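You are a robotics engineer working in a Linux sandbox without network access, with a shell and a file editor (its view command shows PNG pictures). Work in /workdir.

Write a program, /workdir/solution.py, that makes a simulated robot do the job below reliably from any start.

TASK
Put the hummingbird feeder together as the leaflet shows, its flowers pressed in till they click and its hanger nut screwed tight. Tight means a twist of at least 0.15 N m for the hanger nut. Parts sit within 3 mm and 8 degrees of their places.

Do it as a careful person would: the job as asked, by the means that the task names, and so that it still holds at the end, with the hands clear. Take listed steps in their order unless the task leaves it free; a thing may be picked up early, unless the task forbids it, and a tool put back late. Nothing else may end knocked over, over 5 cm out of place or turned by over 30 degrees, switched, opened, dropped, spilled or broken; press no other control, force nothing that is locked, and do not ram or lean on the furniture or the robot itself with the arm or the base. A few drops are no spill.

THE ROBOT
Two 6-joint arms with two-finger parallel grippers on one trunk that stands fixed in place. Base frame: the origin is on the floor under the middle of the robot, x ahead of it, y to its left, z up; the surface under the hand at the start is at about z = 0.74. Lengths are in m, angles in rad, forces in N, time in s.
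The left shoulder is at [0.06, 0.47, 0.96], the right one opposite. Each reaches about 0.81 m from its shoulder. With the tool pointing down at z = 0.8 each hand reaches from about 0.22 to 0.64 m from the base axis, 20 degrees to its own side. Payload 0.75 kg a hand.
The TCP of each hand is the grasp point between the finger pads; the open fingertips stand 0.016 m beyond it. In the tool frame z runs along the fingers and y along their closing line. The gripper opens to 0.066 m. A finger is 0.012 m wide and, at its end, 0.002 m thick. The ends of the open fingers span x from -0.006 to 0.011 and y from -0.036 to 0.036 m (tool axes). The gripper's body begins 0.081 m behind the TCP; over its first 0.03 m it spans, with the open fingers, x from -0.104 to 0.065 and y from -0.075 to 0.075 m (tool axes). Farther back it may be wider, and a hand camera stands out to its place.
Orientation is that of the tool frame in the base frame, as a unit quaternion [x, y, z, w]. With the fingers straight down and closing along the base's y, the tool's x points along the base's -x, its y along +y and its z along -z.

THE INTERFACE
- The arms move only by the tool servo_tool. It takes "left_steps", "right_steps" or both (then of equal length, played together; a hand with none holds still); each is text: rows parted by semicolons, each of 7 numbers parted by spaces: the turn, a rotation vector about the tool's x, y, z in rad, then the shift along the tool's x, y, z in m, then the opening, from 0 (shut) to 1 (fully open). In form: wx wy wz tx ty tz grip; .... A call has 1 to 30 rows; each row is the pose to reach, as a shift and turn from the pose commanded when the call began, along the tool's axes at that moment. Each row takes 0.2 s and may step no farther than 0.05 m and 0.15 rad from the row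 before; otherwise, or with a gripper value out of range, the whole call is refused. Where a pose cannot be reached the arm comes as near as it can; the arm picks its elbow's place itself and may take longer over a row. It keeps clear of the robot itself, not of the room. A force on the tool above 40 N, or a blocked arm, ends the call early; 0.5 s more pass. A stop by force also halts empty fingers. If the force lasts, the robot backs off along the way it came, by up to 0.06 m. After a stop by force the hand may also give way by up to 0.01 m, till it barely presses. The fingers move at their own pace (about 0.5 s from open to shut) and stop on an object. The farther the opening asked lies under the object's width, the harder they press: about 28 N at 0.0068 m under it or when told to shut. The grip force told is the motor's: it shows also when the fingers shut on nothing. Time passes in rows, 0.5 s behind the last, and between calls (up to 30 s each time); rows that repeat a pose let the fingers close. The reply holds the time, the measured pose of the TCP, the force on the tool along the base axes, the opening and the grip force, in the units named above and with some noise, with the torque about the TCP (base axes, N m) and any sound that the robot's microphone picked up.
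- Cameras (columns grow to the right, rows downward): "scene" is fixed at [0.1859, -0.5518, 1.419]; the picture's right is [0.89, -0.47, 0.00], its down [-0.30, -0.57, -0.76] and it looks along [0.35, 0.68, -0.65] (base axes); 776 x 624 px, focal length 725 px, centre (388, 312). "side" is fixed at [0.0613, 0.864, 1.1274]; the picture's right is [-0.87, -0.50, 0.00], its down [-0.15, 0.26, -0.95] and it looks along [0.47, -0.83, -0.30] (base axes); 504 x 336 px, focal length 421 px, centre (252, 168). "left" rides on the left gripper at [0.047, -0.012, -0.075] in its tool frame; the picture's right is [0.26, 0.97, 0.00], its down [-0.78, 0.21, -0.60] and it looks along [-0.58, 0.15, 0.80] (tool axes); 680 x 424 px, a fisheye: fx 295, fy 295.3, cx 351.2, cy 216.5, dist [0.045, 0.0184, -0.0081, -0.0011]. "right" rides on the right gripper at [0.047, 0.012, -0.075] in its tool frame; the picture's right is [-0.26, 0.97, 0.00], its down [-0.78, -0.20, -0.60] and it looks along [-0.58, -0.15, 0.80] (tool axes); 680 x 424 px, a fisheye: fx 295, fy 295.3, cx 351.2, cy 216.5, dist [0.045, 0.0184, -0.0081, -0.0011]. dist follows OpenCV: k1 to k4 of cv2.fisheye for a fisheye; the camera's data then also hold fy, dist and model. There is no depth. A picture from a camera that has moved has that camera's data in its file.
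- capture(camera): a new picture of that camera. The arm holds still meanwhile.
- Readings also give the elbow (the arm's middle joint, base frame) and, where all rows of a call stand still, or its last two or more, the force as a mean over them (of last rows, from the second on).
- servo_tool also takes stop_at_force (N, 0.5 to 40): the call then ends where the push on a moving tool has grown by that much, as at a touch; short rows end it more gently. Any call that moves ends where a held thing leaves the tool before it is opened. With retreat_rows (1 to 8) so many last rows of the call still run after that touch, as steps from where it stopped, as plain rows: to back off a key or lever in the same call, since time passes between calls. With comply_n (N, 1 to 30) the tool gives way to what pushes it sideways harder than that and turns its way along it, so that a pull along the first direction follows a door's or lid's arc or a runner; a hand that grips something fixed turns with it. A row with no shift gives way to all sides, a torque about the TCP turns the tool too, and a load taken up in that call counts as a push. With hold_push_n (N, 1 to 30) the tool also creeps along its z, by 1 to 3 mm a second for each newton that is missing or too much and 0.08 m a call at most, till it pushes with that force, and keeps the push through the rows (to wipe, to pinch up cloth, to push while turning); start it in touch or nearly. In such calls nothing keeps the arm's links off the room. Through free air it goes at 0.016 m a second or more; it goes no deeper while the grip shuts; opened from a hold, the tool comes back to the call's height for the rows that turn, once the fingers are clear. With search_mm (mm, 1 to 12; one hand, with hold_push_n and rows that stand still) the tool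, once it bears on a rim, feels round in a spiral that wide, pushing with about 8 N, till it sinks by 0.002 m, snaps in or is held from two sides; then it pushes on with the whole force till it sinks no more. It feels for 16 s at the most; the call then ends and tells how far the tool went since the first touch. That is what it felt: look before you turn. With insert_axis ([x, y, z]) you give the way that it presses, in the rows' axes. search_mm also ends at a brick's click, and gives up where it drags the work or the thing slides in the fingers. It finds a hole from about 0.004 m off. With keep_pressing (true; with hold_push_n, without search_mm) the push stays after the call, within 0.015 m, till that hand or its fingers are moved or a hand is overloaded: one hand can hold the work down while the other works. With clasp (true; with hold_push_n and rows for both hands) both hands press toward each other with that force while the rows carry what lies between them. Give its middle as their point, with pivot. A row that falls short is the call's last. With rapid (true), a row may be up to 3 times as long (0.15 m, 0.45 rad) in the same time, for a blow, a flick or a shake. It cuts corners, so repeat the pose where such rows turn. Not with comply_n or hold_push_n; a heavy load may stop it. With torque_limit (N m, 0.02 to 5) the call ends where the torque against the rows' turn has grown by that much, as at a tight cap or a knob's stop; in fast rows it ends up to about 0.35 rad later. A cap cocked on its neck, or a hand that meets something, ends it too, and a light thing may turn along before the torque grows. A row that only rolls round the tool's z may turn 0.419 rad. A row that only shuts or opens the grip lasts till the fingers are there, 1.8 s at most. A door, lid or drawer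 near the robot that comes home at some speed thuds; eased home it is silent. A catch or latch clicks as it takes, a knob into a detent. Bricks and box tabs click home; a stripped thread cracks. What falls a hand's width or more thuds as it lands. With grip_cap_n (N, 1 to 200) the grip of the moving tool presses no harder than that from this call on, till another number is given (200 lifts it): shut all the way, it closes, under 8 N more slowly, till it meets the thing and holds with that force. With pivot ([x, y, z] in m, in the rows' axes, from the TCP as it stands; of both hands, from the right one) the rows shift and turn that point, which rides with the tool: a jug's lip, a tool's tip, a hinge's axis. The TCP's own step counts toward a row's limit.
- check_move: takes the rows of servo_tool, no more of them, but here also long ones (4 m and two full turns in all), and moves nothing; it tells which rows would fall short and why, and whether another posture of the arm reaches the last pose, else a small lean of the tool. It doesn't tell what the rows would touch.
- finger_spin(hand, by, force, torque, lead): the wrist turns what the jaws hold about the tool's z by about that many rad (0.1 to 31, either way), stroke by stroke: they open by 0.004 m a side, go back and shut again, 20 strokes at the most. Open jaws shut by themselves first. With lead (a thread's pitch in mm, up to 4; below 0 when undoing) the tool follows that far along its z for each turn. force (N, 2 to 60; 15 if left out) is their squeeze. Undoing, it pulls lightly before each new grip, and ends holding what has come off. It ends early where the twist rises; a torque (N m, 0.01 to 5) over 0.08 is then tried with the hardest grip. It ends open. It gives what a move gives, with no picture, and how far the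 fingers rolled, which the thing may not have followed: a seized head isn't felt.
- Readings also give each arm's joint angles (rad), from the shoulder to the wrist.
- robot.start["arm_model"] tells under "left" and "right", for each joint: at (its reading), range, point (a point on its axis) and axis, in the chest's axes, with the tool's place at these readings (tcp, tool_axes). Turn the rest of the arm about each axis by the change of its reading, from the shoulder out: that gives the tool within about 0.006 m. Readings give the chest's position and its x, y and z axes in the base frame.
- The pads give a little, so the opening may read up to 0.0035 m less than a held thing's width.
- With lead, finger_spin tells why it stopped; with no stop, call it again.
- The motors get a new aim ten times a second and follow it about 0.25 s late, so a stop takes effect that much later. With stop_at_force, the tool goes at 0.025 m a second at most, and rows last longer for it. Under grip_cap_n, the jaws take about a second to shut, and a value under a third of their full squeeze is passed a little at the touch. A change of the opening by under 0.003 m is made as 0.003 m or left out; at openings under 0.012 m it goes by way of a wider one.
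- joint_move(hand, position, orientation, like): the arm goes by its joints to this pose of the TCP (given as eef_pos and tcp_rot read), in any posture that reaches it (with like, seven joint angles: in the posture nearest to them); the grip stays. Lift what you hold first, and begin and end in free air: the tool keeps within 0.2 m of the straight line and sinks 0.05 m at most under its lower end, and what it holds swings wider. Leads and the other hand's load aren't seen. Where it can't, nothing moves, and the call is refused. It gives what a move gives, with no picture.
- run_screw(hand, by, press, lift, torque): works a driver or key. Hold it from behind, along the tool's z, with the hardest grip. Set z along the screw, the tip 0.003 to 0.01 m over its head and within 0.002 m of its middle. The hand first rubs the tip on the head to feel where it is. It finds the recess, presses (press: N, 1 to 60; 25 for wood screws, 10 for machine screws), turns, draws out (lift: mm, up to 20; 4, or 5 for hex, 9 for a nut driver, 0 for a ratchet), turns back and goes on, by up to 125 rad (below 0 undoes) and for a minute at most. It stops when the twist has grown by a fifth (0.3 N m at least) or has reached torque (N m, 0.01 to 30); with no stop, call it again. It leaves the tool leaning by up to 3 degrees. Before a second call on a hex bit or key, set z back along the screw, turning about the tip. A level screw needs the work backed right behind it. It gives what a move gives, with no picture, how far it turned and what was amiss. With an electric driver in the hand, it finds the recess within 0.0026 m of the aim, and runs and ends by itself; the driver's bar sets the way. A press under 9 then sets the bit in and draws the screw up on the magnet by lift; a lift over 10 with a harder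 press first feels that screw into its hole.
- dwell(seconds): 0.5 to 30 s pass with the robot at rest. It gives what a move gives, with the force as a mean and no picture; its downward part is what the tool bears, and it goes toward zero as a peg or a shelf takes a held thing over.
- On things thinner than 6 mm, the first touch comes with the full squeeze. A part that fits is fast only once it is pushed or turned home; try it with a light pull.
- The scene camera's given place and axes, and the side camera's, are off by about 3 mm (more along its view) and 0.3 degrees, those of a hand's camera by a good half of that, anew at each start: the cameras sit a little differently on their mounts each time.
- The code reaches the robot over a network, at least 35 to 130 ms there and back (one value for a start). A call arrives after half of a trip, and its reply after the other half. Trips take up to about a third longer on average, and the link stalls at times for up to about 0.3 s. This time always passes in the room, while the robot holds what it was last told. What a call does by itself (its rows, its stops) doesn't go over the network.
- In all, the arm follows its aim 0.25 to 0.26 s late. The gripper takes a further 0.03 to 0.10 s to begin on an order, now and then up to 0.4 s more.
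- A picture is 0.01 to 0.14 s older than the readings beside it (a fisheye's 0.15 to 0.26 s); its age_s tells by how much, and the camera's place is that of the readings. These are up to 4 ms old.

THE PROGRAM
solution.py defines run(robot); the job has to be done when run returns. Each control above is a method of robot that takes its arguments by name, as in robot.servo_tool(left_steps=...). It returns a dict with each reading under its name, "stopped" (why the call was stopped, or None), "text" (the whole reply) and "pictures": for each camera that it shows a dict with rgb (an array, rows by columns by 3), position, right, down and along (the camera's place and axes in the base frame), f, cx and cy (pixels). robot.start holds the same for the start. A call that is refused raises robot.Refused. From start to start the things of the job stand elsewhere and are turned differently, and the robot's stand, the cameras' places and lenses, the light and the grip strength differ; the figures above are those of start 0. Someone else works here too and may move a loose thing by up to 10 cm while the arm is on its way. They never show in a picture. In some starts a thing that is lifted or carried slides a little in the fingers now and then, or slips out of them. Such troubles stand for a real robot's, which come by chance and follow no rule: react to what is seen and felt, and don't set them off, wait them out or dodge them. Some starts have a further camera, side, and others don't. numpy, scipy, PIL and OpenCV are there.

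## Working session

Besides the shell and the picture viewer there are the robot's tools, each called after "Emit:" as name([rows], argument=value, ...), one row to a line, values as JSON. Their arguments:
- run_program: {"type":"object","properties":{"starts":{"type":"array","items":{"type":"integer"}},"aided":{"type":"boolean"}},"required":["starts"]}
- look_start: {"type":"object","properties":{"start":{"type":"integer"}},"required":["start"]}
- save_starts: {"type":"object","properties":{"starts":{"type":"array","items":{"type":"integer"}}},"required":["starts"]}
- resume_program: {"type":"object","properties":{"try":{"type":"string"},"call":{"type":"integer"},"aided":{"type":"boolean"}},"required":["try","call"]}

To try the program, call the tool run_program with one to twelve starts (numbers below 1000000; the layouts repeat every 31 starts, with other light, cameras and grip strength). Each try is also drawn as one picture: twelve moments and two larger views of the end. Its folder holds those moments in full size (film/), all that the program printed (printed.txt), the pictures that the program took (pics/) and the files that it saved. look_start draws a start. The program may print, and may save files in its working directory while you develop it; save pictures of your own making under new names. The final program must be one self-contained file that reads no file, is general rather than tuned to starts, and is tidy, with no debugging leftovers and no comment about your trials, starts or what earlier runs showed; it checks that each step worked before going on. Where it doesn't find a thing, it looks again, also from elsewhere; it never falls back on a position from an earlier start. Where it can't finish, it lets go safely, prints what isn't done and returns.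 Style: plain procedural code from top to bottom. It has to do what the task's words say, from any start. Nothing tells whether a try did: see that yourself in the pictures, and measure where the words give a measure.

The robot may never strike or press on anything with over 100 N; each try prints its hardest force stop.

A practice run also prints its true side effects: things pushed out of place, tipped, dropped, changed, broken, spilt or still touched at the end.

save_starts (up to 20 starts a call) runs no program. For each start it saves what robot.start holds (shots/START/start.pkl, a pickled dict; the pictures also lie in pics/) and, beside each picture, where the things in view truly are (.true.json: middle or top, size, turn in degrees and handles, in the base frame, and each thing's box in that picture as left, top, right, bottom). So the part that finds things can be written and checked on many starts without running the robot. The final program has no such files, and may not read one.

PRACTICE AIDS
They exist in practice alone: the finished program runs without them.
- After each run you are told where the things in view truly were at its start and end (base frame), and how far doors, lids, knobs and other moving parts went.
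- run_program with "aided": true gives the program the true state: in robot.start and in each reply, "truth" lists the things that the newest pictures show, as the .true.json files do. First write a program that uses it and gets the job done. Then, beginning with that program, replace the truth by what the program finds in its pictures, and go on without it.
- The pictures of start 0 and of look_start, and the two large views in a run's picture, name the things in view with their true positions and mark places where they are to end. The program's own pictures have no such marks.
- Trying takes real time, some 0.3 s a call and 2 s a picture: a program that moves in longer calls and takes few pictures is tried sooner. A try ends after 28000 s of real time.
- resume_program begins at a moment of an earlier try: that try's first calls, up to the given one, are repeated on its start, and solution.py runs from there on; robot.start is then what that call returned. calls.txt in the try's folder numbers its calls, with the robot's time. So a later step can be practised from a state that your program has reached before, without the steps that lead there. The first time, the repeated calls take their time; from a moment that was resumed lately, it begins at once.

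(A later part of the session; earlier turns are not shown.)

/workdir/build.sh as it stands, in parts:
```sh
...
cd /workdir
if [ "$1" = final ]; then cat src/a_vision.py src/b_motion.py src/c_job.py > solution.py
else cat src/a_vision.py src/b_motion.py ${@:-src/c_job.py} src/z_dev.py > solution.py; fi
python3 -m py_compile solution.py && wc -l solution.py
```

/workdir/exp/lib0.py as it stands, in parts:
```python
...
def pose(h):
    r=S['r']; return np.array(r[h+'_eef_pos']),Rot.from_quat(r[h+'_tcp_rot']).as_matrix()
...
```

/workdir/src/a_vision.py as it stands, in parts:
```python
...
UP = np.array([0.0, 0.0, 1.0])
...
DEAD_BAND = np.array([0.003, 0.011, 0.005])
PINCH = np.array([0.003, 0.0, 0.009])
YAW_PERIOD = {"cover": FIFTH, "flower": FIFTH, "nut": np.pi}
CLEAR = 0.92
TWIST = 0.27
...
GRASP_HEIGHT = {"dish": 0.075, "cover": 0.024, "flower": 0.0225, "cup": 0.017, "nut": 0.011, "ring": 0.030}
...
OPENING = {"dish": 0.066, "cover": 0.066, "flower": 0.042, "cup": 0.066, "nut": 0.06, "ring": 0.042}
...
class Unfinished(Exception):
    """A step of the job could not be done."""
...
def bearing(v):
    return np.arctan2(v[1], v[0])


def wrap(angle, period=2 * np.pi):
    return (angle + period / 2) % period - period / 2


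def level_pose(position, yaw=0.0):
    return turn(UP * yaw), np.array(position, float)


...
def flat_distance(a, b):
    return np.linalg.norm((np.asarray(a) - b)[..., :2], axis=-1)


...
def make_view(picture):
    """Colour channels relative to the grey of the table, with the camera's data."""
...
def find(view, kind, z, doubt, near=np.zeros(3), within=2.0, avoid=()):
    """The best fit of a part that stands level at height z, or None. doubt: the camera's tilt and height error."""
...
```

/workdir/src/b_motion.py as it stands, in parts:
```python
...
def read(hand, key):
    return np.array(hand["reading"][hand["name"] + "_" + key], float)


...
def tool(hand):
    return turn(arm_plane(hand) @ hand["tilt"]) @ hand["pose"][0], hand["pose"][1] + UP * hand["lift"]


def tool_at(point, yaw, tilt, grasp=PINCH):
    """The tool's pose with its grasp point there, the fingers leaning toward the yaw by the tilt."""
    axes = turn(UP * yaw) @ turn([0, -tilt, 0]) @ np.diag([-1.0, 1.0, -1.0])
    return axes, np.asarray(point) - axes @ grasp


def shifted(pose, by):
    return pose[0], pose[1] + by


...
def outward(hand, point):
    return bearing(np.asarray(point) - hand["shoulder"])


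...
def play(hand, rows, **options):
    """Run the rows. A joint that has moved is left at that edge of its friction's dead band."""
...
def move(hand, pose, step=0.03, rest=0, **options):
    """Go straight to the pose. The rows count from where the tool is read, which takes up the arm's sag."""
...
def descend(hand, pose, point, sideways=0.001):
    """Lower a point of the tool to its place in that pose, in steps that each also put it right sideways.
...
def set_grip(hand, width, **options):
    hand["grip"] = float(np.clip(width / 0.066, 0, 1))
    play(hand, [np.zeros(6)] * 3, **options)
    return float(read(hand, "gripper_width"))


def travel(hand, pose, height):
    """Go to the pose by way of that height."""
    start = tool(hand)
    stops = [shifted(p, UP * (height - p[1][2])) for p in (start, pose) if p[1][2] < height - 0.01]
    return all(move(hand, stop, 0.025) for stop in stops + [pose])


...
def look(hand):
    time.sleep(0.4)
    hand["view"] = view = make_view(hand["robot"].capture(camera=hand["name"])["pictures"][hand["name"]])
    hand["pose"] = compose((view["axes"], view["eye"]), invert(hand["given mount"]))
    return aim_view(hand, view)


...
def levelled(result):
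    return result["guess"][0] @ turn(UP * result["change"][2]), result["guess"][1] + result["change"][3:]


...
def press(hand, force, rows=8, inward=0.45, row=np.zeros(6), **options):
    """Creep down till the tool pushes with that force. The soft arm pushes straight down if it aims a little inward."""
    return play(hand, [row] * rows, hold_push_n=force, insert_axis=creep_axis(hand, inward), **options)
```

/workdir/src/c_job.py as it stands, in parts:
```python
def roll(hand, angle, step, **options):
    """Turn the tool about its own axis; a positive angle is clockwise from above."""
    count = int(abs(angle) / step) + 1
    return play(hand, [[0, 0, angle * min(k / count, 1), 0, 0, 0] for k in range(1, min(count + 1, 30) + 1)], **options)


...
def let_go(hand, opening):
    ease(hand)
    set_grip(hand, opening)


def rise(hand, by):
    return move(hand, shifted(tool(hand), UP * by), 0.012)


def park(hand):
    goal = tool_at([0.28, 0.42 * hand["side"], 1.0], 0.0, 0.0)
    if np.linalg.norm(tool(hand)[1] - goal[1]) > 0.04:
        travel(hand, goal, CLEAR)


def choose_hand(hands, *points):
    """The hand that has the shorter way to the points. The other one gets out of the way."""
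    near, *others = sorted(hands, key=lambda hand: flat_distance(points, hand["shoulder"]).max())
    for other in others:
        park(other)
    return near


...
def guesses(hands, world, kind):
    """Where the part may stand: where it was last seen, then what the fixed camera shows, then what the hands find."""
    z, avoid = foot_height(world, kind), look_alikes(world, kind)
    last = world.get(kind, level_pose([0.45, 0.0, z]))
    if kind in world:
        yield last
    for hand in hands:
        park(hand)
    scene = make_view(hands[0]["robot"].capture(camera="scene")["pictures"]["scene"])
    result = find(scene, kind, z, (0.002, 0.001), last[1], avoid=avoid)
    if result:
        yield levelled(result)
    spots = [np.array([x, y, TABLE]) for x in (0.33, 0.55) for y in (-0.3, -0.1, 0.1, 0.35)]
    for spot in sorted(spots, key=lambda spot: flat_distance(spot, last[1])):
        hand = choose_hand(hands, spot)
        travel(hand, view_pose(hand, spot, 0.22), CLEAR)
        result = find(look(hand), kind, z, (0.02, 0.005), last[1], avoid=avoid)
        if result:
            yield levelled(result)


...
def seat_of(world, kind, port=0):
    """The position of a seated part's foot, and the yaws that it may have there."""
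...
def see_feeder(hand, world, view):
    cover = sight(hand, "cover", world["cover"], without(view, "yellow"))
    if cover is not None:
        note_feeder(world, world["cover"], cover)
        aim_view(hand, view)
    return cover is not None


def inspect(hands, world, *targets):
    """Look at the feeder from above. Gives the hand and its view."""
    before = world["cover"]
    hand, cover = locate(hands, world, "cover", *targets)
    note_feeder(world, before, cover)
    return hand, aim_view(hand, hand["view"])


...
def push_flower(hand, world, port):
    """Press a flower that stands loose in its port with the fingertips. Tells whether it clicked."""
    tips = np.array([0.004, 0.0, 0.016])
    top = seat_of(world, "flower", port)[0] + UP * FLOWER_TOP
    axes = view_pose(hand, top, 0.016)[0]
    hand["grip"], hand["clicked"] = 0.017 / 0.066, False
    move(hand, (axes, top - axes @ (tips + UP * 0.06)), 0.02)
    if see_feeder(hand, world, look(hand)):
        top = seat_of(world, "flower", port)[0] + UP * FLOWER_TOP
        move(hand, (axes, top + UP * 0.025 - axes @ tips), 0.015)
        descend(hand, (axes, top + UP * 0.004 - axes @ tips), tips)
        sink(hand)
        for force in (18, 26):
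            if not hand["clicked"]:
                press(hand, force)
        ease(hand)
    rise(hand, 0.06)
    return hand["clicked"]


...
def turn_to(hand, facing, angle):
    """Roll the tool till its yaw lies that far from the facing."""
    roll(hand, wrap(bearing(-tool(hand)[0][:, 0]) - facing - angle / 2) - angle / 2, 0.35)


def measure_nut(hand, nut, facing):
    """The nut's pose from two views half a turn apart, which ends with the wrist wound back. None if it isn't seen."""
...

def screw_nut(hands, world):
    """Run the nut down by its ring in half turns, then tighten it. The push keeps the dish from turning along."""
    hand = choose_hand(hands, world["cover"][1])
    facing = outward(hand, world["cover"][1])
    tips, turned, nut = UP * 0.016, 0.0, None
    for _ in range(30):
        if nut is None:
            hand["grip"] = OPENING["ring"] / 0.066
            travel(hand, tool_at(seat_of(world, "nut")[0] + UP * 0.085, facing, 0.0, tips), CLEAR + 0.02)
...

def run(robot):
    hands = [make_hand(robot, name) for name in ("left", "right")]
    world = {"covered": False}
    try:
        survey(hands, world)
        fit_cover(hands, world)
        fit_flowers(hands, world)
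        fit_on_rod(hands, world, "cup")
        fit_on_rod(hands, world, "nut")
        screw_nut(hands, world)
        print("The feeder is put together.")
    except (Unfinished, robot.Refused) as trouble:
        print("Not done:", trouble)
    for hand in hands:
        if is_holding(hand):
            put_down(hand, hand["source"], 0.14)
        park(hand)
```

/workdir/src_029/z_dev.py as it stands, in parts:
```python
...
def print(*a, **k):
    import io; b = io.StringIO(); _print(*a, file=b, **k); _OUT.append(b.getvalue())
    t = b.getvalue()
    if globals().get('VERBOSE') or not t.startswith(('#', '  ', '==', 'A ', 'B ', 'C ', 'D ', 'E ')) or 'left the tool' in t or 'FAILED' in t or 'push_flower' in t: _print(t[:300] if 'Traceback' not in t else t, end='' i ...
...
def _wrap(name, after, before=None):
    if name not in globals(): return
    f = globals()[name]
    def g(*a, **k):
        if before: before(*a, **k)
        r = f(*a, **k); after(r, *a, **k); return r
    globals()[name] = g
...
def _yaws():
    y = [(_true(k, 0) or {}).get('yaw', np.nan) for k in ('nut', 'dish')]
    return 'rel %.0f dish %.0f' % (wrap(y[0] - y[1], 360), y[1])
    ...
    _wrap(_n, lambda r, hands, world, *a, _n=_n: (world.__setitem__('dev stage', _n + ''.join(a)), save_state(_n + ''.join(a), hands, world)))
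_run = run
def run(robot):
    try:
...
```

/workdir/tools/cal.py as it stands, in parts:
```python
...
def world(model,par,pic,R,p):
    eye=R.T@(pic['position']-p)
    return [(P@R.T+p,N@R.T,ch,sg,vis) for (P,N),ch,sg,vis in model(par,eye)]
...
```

```bash
cd /workdir && python3 - <<'E'
c=open('src/c_job.py').read(); z=open('src/z_dev.py').read(); a=open('src/a_vision.py').read()
def rep(s,old,new):
    assert s.count(old)==1,(s.count(old),old); return s.replace(old,new)
old=c[c.index('def screw_nut('):c.index('def run(')]
c=rep(c,old,'''def approach_nut(hand, world, facing):
    """Bring the fingers over the ring. Gives a first guess of the nut's pose."""
    hand["grip"] = OPENING["ring"] / 0.066
    travel(hand, tool_at(seat_of(world, "nut")[0] + UP * 0.085, facing, 0.0, TIPS), CLEAR + 0.02)
    if not see_feeder(hand, world, look(hand)):
        inspect([hand], world)
        hand["grip"] = OPENING["ring"] / 0.066
    nut = level_pose(seat_of(world, "nut")[0])
    travel(hand, tool_at(nut[1] + UP * 0.06, facing, 0.0, TIPS), tool(hand)[1][2])
    return nut


def grip_ring(hand, nut, facing):
    """Shut the fingers flat on the ring. Gives the turn that the wrist has left."""
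    angle = wrap(bearing(nut[0][:, 0]) - facing - 0.6, np.pi) + 0.6
    goal = tool_at(nut[1] + UP * GRASP_HEIGHT["ring"], facing + angle, 0.0, TIPS)
    turn_to(hand, facing, angle)
    error = tool(hand)[1] - goal[1]
    if error[2] < 0.006 and flat_distance(error, 0.0) > 0.0015:
        move(hand, shifted(goal, UP * 0.012), 0.01)
    descend(hand, goal, TIPS, 0.0012)
    set_grip(hand, 0.0)
    return angle + np.pi / 2


def screw_nut(hands, world):
    """Run the nut down by its ring in half turns, then tighten it. The push keeps the dish from turning along."""
    hand = choose_hand(hands, world["cover"][1])
    facing = outward(hand, world["cover"][1])
    turned, nut = 0.0, None
    for _ in range(30):
        nut = measure_nut(hand, nut or approach_nut(hand, world, facing), facing)
        if nut is None:
            continue
        stroke = grip_ring(hand, nut, facing)
        push = 6 if turned < 2 * np.pi else 12 if turned < 9.5 * np.pi else 18
        press(hand, push, 5)
        before = read(hand, "joint angles")[6]
        resists = roll(hand, stroke, 0.25, hold_push_n=push, torque_limit=0.1)["stopped"]
        turned += abs(read(hand, "joint angles")[6] - before)
        tight = False
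        if resists and turned > 6 * np.pi:
            press(hand, 25)
            tight = "torque" in (roll(hand, 0.85, 0.03, hold_push_n=25, torque_limit=TWIST)["stopped"] or "")
        let_go(hand, OPENING["ring"])
        if tight:
            rise(hand, 0.06)
            return
    raise Unfinished("the nut is not tight")


''')
c=rep(c,'''    tips = np.array([0.004, 0.0, 0.016])
''','''    tips = TIPS + [0.004, 0.0, 0.0]
''')
c=rep(c,'''    """Where the part may stand: where it was last seen, then what the fixed camera shows, then what the hands find."""''','''    """Where the part may stand: where it was last seen, then what the hands find as they look over the table."""''')
c=rep(c,'''    for hand in hands:
        park(hand)
    scene = make_view(hands[0]["robot"].capture(camera="scene")["pictures"]["scene"])
    result = find(scene, kind, z, (0.002, 0.001), last[1], avoid=avoid)
    if result:
        yield levelled(result)
''','')
a=rep(a,'PINCH = np.array([0.003, 0.0, 0.009])\n','PINCH = np.array([0.003, 0.0, 0.009])\nTIPS = np.array([0.0, 0.0, 0.016])\n')
z=rep(z,'''_run = run
''','''def _probe(r, hands, world):
    if not PROBE or not _TRUTH: return
    hand = choose_hand(hands, world["cover"][1]); facing = outward(hand, world["cover"][1])
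    print('PROBE start', _yaws())
    nut = measure_nut(hand, approach_nut(hand, world, facing), facing)
    if nut is None: return
    grip_ring(hand, nut, facing); press(hand, 28); s = ''
    for k in range(9):
        play(hand, [[0, 0, 0.04, 0, 0, 0]] * 2, hold_push_n=28)
        y = _yaws().split(); s += ' %.2f/%s/%s' % (read(hand, 'torque')[2], y[1], y[3])
        if read(hand, 'torque')[2] > 0.5: break
    print('PROBE', s); let_go(hand, 0.042); rise(hand, 0.06)
PROBE = True
_wrap('screw_nut', _probe)
_run = run
''')
open('src/z_dev.py','w').write(z); open('src/c_job.py','w').write(c); open('src/a_vision.py','w').write(a)
E
./build.sh
```

```text
1311 solution.py
```

Emit:
run_program(starts=[10,11,12,13,14,15,16,17], aided=true)

```text
start 10: the program ran to its end; ended at 796 s after 572 calls; force stops 0; side effects: none; picture: runs/035_start10/film.png
truly, at the start (base frame, m): feeder dish middle [0.485, 0.095, 0.789], turned -64.0 degrees; feeder cover middle [0.569, 0.38, 0.755], turned -124.0 degrees; ant moat cup middle [0.515, -0.06, 0.754], turned -81.0 degrees; flower port middle [0.382, -0.093, 0.761], turned -77.0 degrees; flower port middle [0.392, -0.139, 0.761], turned -77.0 degrees; flower port middle [0.403, -0.185, 0.761], turned -77.0 degrees; flower port middle [0.414, -0.231, 0.761], turned -77.0 degrees; flower port middle [0.425, -0.276, 0.761], turned -77.0 degrees; hanger nut middle [0.49, -0.127, 0.766], turned -77.0 degrees; flower holder middle [0.403, -0.185, 0.749], turned -77.0 degrees
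truly, at the end (base frame, m): feeder dish middle [0.323, 0.029, 0.789], turned -33.0 degrees; feeder cover middle [0.324, 0.029, 0.782], turned -168.0 degrees; ant moat cup middle [0.323, 0.029, 0.811], turned -70.0 degrees; flower port middle [0.312, 0.082, 0.784], turned -24.0 degrees; flower port middle [0.37, 0.056, 0.784], turned -24.0 degrees; flower port middle [0.27, 0.035, 0.784], turned -25.0 degrees; flower port middle [0.364, -0.007, 0.784], turned -26.0 degrees; flower port middle [0.302, -0.02, 0.784], turned -24.0 degrees; hanger nut middle [0.323, 0.029, 0.852], turned -144.0 degrees; flower holder middle [0.401, -0.184, 0.749], turned -77.0 degrees
PROBE start rel -107 dish -31
PROBE  0.17/-105/-31 0.33/-105/-31 0.39/-107/-31 0.39/-109/-31 0.51/-111/-31
The feeder is put together.
END rel -111 dish -33

start 11: the program ran to its end; ended at 922 s after 653 calls; force stops 0; side effects: none; picture: runs/035_start11/film.png
truly, at the start (base frame, m): feeder dish middle [0.459, 0.118, 0.789], turned -93.0 degrees; feeder cover middle [0.498, 0.394, 0.755], turned -111.0 degrees; ant moat cup middle [0.504, -0.073, 0.754], turned -64.0 degrees; flower port middle [0.403, -0.064, 0.761], turned -85.0 degrees; flower port middle [0.407, -0.111, 0.761], turned -85.0 degrees; flower port middle [0.411, -0.158, 0.761], turned -85.0 degrees; flower port middle [0.415, -0.204, 0.761], turned -85.0 degrees; flower port middle [0.42, -0.251, 0.761], turned -85.0 degrees; hanger nut middle [0.591, -0.209, 0.766], turned -102.0 degrees; flower holder middle [0.411, -0.158, 0.749], turned -85.0 degrees
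truly, at the end (base frame, m): feeder dish middle [0.336, 0.082, 0.789], turned -126.0 degrees; feeder cover middle [0.335, 0.082, 0.782], turned -162.0 degrees; ant moat cup middle [0.336, 0.082, 0.811], turned -53.0 degrees; flower port middle [0.379, 0.114, 0.784], turned -19.0 degrees; flower port middle [0.318, 0.133, 0.784], turned -17.0 degrees; flower port middle [0.379, 0.05, 0.784], turned -20.0 degrees; flower port middle [0.281, 0.081, 0.784], turned -93.0 degrees; flower port middle [0.319, 0.03, 0.784], turned -90.0 degrees; hanger nut middle [0.336, 0.082, 0.852], turned -164.0 degrees; flower holder middle [0.408, -0.157, 0.749], turned -85.0 degrees
PROBE start rel -31 dish -114
PROBE  0.22/-31/-116 0.25/-32/-116 0.32/-32/-116 0.40/-32/-117 0.43/-34/-117 0.39/-34/-118 0.49/-36/-118 0.55/-38/-118
The feeder is put together.
END rel -38 dish -126

start 12: the program ran to its end; ended at 841 s after 604 calls; force stops 0; side effects: none; picture: runs/035_start12/film.png
truly, at the start (base frame, m): feeder dish middle [0.545, 0.09, 0.789], turned -103.0 degrees; feeder cover middle [0.524, 0.393, 0.755], turned -65.0 degrees; ant moat cup middle [0.635, -0.087, 0.754], turned -80.0 degrees; flower port middle [0.458, -0.052, 0.761], turned -81.0 degrees; flower port middle [0.465, -0.098, 0.761], turned -81.0 degrees; flower port middle [0.472, -0.145, 0.761], turned -81.0 degrees; flower port middle [0.48, -0.191, 0.761], turned -81.0 degrees; flower port middle [0.487, -0.238, 0.761], turned -81.0 degrees; hanger nut middle [0.579, -0.24, 0.766], turned -116.0 degrees; flower holder middle [0.472, -0.145, 0.749], turned -81.0 degrees
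truly, at the end (base frame, m): feeder dish middle [0.314, 0.015, 0.789], turned -125.0 degrees; feeder cover middle [0.314, 0.015, 0.782], turned -124.0 degrees; ant moat cup middle [0.314, 0.015, 0.811], turned -112.0 degrees; flower port middle [0.329, 0.067, 0.784], turned -49.0 degrees; flower port middle [0.368, 0.016, 0.784], turned -49.0 degrees; flower port middle [0.269, 0.045, 0.784], turned -53.0 degrees; flower port middle [0.332, -0.036, 0.784], turned -51.0 degrees; flower port middle [0.271, -0.018, 0.784], turned -53.0 degrees; hanger nut middle [0.314, 0.015, 0.852], turned -163.0 degrees; flower holder middle [0.468, -0.148, 0.749], turned -81.0 degrees
PROBE start rel -34 dish -115
PROBE  0.29/-33/-116 0.37/-34/-116 0.43/-34/-116 0.47/-34/-116 0.47/-35/-116 0.50/-35/-116 0.54/-37/-116
The feeder is put together.
END rel -38 dish -125

start 13: the program ran to its end; ended at 813 s after 576 calls; force stops 0; side effects: none; picture: runs/035_start13/film.png
truly, at the start (base frame, m): feeder dish middle [0.465, 0.088, 0.789], turned -92.0 degrees; feeder cover middle [0.407, 0.378, 0.755], turned -123.0 degrees; ant moat cup middle [0.519, -0.12, 0.754], turned -73.0 degrees; flower port middle [0.359, -0.108, 0.761], turned -70.0 degrees; flower port middle [0.375, -0.152, 0.761], turned -70.0 degrees; flower port middle [0.39, -0.196, 0.761], turned -70.0 degrees; flower port middle [0.406, -0.24, 0.761], turned -70.0 degrees; flower port middle [0.422, -0.285, 0.761], turned -70.0 degrees; hanger nut middle [0.577, -0.228, 0.766], turned -108.0 degrees; flower holder middle [0.39, -0.196, 0.749], turned -70.0 degrees
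truly, at the end (base frame, m): feeder dish middle [0.308, 0.068, 0.789], turned -119.0 degrees; feeder cover middle [0.308, 0.068, 0.782], turned -175.0 degrees; ant moat cup middle [0.308, 0.068, 0.811], turned -57.0 degrees; flower port middle [0.358, 0.089, 0.784], turned -33.0 degrees; flower port middle [0.304, 0.122, 0.784], turned -30.0 degrees; flower port middle [0.344, 0.028, 0.784], turned -31.0 degrees; flower port middle [0.256, 0.081, 0.784], turned -29.0 degrees; flower port middle [0.28, 0.022, 0.784], turned -31.0 degrees; hanger nut middle [0.308, 0.068, 0.852], turned -157.0 degrees; flower holder middle [0.388, -0.203, 0.749], turned -71.0 degrees
PROBE start rel -31 dish -109
PROBE  0.09/-31/-109 0.27/-31/-109 0.33/-32/-109 0.32/-32/-109 0.34/-34/-109 0.47/-36/-109 0.46/-36/-109 0.49/-37/-109 0.48/-38/-109
The feeder is put together.
END rel -38 dish -119

start 14: the program ran to its end; ended at 832 s after 592 calls; force stops 0; side effects: none; picture: runs/035_start14/film.png
truly, at the start (base frame, m): feeder dish middle [0.529, 0.108, 0.789], turned -106.0 degrees; feeder cover middle [0.457, 0.357, 0.755], turned -102.0 degrees; ant moat cup middle [0.543, -0.115, 0.754], turned -75.0 degrees; flower port middle [0.433, -0.088, 0.761], turned -84.0 degrees; flower port middle [0.437, -0.135, 0.761], turned -84.0 degrees; flower port middle [0.442, -0.182, 0.761], turned -84.0 degrees; flower port middle [0.447, -0.228, 0.761], turned -84.0 degrees; flower port middle [0.452, -0.275, 0.761], turned -84.0 degrees; hanger nut middle [0.554, -0.236, 0.766], turned -87.0 degrees; flower holder middle [0.442, -0.182, 0.749], turned -84.0 degrees
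truly, at the end (base frame, m): feeder dish middle [0.328, -0.014, 0.789], turned -117.0 degrees; feeder cover middle [0.328, -0.015, 0.782], turned -172.0 degrees; ant moat cup middle [0.328, -0.014, 0.811], turned -92.0 degrees; flower port middle [0.376, 0.009, 0.784], turned -97.0 degrees; flower port middle [0.32, 0.039, 0.784], turned -99.0 degrees; flower port middle [0.365, -0.054, 0.784], turned -101.0 degrees; flower port middle [0.275, -0.005, 0.784], turned -103.0 degrees; flower port middle [0.302, -0.062, 0.784], turned -101.0 degrees; hanger nut middle [0.328, -0.014, 0.852], turned -178.0 degrees; flower holder middle [0.437, -0.185, 0.749], turned -83.0 degrees
#20  reach dish tilt 12 FAILED sc 0.17
PROBE start rel -52 dish -110
PROBE  0.41/-53/-112 0.47/-55/-112 0.48/-57/-112 0.48/-59/-112 0.47/-60/-112 0.52/-61/-113
The feeder is put together.
END rel -61 dish -117

start 15: the program ran to its end; ended at 844 s after 570 calls; force stops 0; side effects: none; picture: runs/035_start15/film.png
truly, at the start (base frame, m): feeder dish middle [0.482, 0.112, 0.789], turned -119.0 degrees; feeder cover middle [0.518, 0.391, 0.755], turned -82.0 degrees; ant moat cup middle [0.579, -0.085, 0.754], turned -96.0 degrees; flower port middle [0.414, -0.089, 0.761], turned -71.0 degrees; flower port middle [0.43, -0.133, 0.761], turned -71.0 degrees; flower port middle [0.446, -0.177, 0.761], turned -71.0 degrees; flower port middle [0.461, -0.222, 0.761], turned -71.0 degrees; flower port middle [0.477, -0.266, 0.761], turned -71.0 degrees; hanger nut middle [0.582, -0.212, 0.766], turned -107.0 degrees; flower holder middle [0.446, -0.177, 0.749], turned -71.0 degrees
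truly, at the end (base frame, m): feeder dish middle [0.316, 0.053, 0.789], turned -139.0 degrees; feeder cover middle [0.315, 0.052, 0.782], turned -135.0 degrees; ant moat cup middle [0.315, 0.052, 0.811], turned -105.0 degrees; flower port middle [0.34, 0.1, 0.784], turned 10.0 degrees; flower port middle [0.369, 0.044, 0.784], turned -62.0 degrees; flower port middle [0.277, 0.091, 0.784], turned -62.0 degrees; flower port middle [0.324, -0.001, 0.784], turned -61.0 degrees; flower port middle [0.267, 0.028, 0.784], turned -64.0 degrees; hanger nut middle [0.316, 0.053, 0.852], turned -152.0 degrees; flower holder middle [0.442, -0.18, 0.749], turned -70.0 degrees
#16  reach dish tilt 2 FAILED sc 0.03
#235 push_flower True
PROBE start rel -1 dish -133
PROBE  0.33/-2/-133 0.49/-4/-133 0.50/-6/-133 0.43/-7/-134 0.43/-9/-134 0.48/-10/-134 0.47/-11/-134 0.54/-13/-134
The feeder is put together.
END rel -13 dish -139

start 16: the program ran to its end; ended at 811 s after 586 calls; force stops 0; side effects: none; picture: runs/035_start16/film.png
truly, at the start (base frame, m): feeder dish middle [0.455, 0.091, 0.789], turned -91.0 degrees; feeder cover middle [0.608, 0.368, 0.755], turned -109.0 degrees; ant moat cup middle [0.598, -0.096, 0.754], turned -78.0 degrees; flower port middle [0.481, -0.052, 0.761], turned -80.0 degrees; flower port middle [0.489, -0.098, 0.761], turned -80.0 degrees; flower port middle [0.497, -0.144, 0.761], turned -80.0 degrees; flower port middle [0.505, -0.191, 0.761], turned -80.0 degrees; flower port middle [0.513, -0.237, 0.761], turned -80.0 degrees; hanger nut middle [0.647, -0.201, 0.766], turned -69.0 degrees; flower holder middle [0.497, -0.144, 0.749], turned -80.0 degrees
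truly, at the end (base frame, m): feeder dish middle [0.326, 0.006, 0.789], turned -107.0 degrees; feeder cover middle [0.325, 0.006, 0.782], turned -155.0 degrees; ant moat cup middle [0.326, 0.006, 0.811], turned -89.0 degrees; flower port middle [0.365, 0.043, 0.784], turned -83.0 degrees; flower port middle [0.302, 0.055, 0.784], turned -88.0 degrees; flower port middle [0.373, -0.02, 0.784], turned -84.0 degrees; flower port middle [0.272, -0.001, 0.784], turned -14.0 degrees; flower port middle [0.315, -0.047, 0.784], turned -82.0 degrees; hanger nut middle [0.326, 0.006, 0.852], turned -127.0 degrees; flower holder middle [0.492, -0.149, 0.749], turned -80.0 degrees
#17  reach dish tilt 3 FAILED sc 0.05
PROBE start rel -9 dish -106
PROBE  0.29/-10/-105 0.35/-11/-106 0.45/-13/-106 0.44/-15/-106 0.42/-17/-106 0.54/-19/-106
The feeder is put together.
END rel -20 dish -107

start 17: the program ran to its end; ended at 845 s after 605 calls; force stops 0; side effects: none; picture: runs/035_start17/film.png
truly, at the start (base frame, m): feeder dish middle [0.524, 0.084, 0.789], turned -69.0 degrees; feeder cover middle [0.579, 0.385, 0.755], turned -87.0 degrees; ant moat cup middle [0.59, -0.104, 0.754], turned -94.0 degrees; flower port middle [0.477, -0.083, 0.761], turned -108.0 degrees; flower port middle [0.463, -0.128, 0.761], turned -108.0 degrees; flower port middle [0.448, -0.173, 0.761], turned -108.0 degrees; flower port middle [0.434, -0.218, 0.761], turned -108.0 degrees; flower port middle [0.419, -0.262, 0.761], turned -108.0 degrees; hanger nut middle [0.547, -0.216, 0.766], turned -94.0 degrees; flower holder middle [0.448, -0.173, 0.749], turned -108.0 degrees
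truly, at the end (base frame, m): feeder dish middle [0.329, 0.029, 0.789], turned -80.0 degrees; feeder cover middle [0.329, 0.029, 0.782], turned -137.0 degrees; ant moat cup middle [0.329, 0.029, 0.811], turned -105.0 degrees; flower port middle [0.355, 0.076, 0.784], turned -65.0 degrees; flower port middle [0.382, 0.019, 0.784], turned -66.0 degrees; flower port middle [0.292, 0.068, 0.784], turned -64.0 degrees; flower port middle [0.336, -0.025, 0.784], turned -63.0 degrees; flower port middle [0.28, 0.006, 0.784], turned -64.0 degrees; hanger nut middle [0.329, 0.029, 0.852], turned -147.0 degrees; flower holder middle [0.445, -0.176, 0.749], turned -108.0 degrees
PROBE start rel -55 dish -78
PROBE  0.27/-55/-78 0.36/-56/-78 0.43/-59/-78 0.46/-61/-78 0.45/-63/-78 0.46/-65/-78 0.55/-67/-78
The feeder is put together.
END rel -67 dish -80
```

```bash
cd /workdir; ls; cat build.sh; wc src/*.py
```

```text
__pycache__
build.sh
exp
pics
runs
shots
solution.py
src
src_028
src_029
start0
tools
view
#!/bin/sh
# ./build.sh final | ./build.sh [job file]
cd /workdir
if [ "$1" = final ]; then cat src/a_vision.py src/b_motion.py src/c_job.py > solution.py
else cat src/a_vision.py src/b_motion.py ${@:-src/c_job.py} src/z_dev.py > solution.py; fi
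python3 -m py_compile solution.py && wc -l solution.py
  440  2776 20166 src/a_vision.py
  208  1151  9311 src/b_motion.py
  542  2893 23125 src/c_job.py
  121  1148  8425 src/z_dev.py
 1311  7968 61027 total
```

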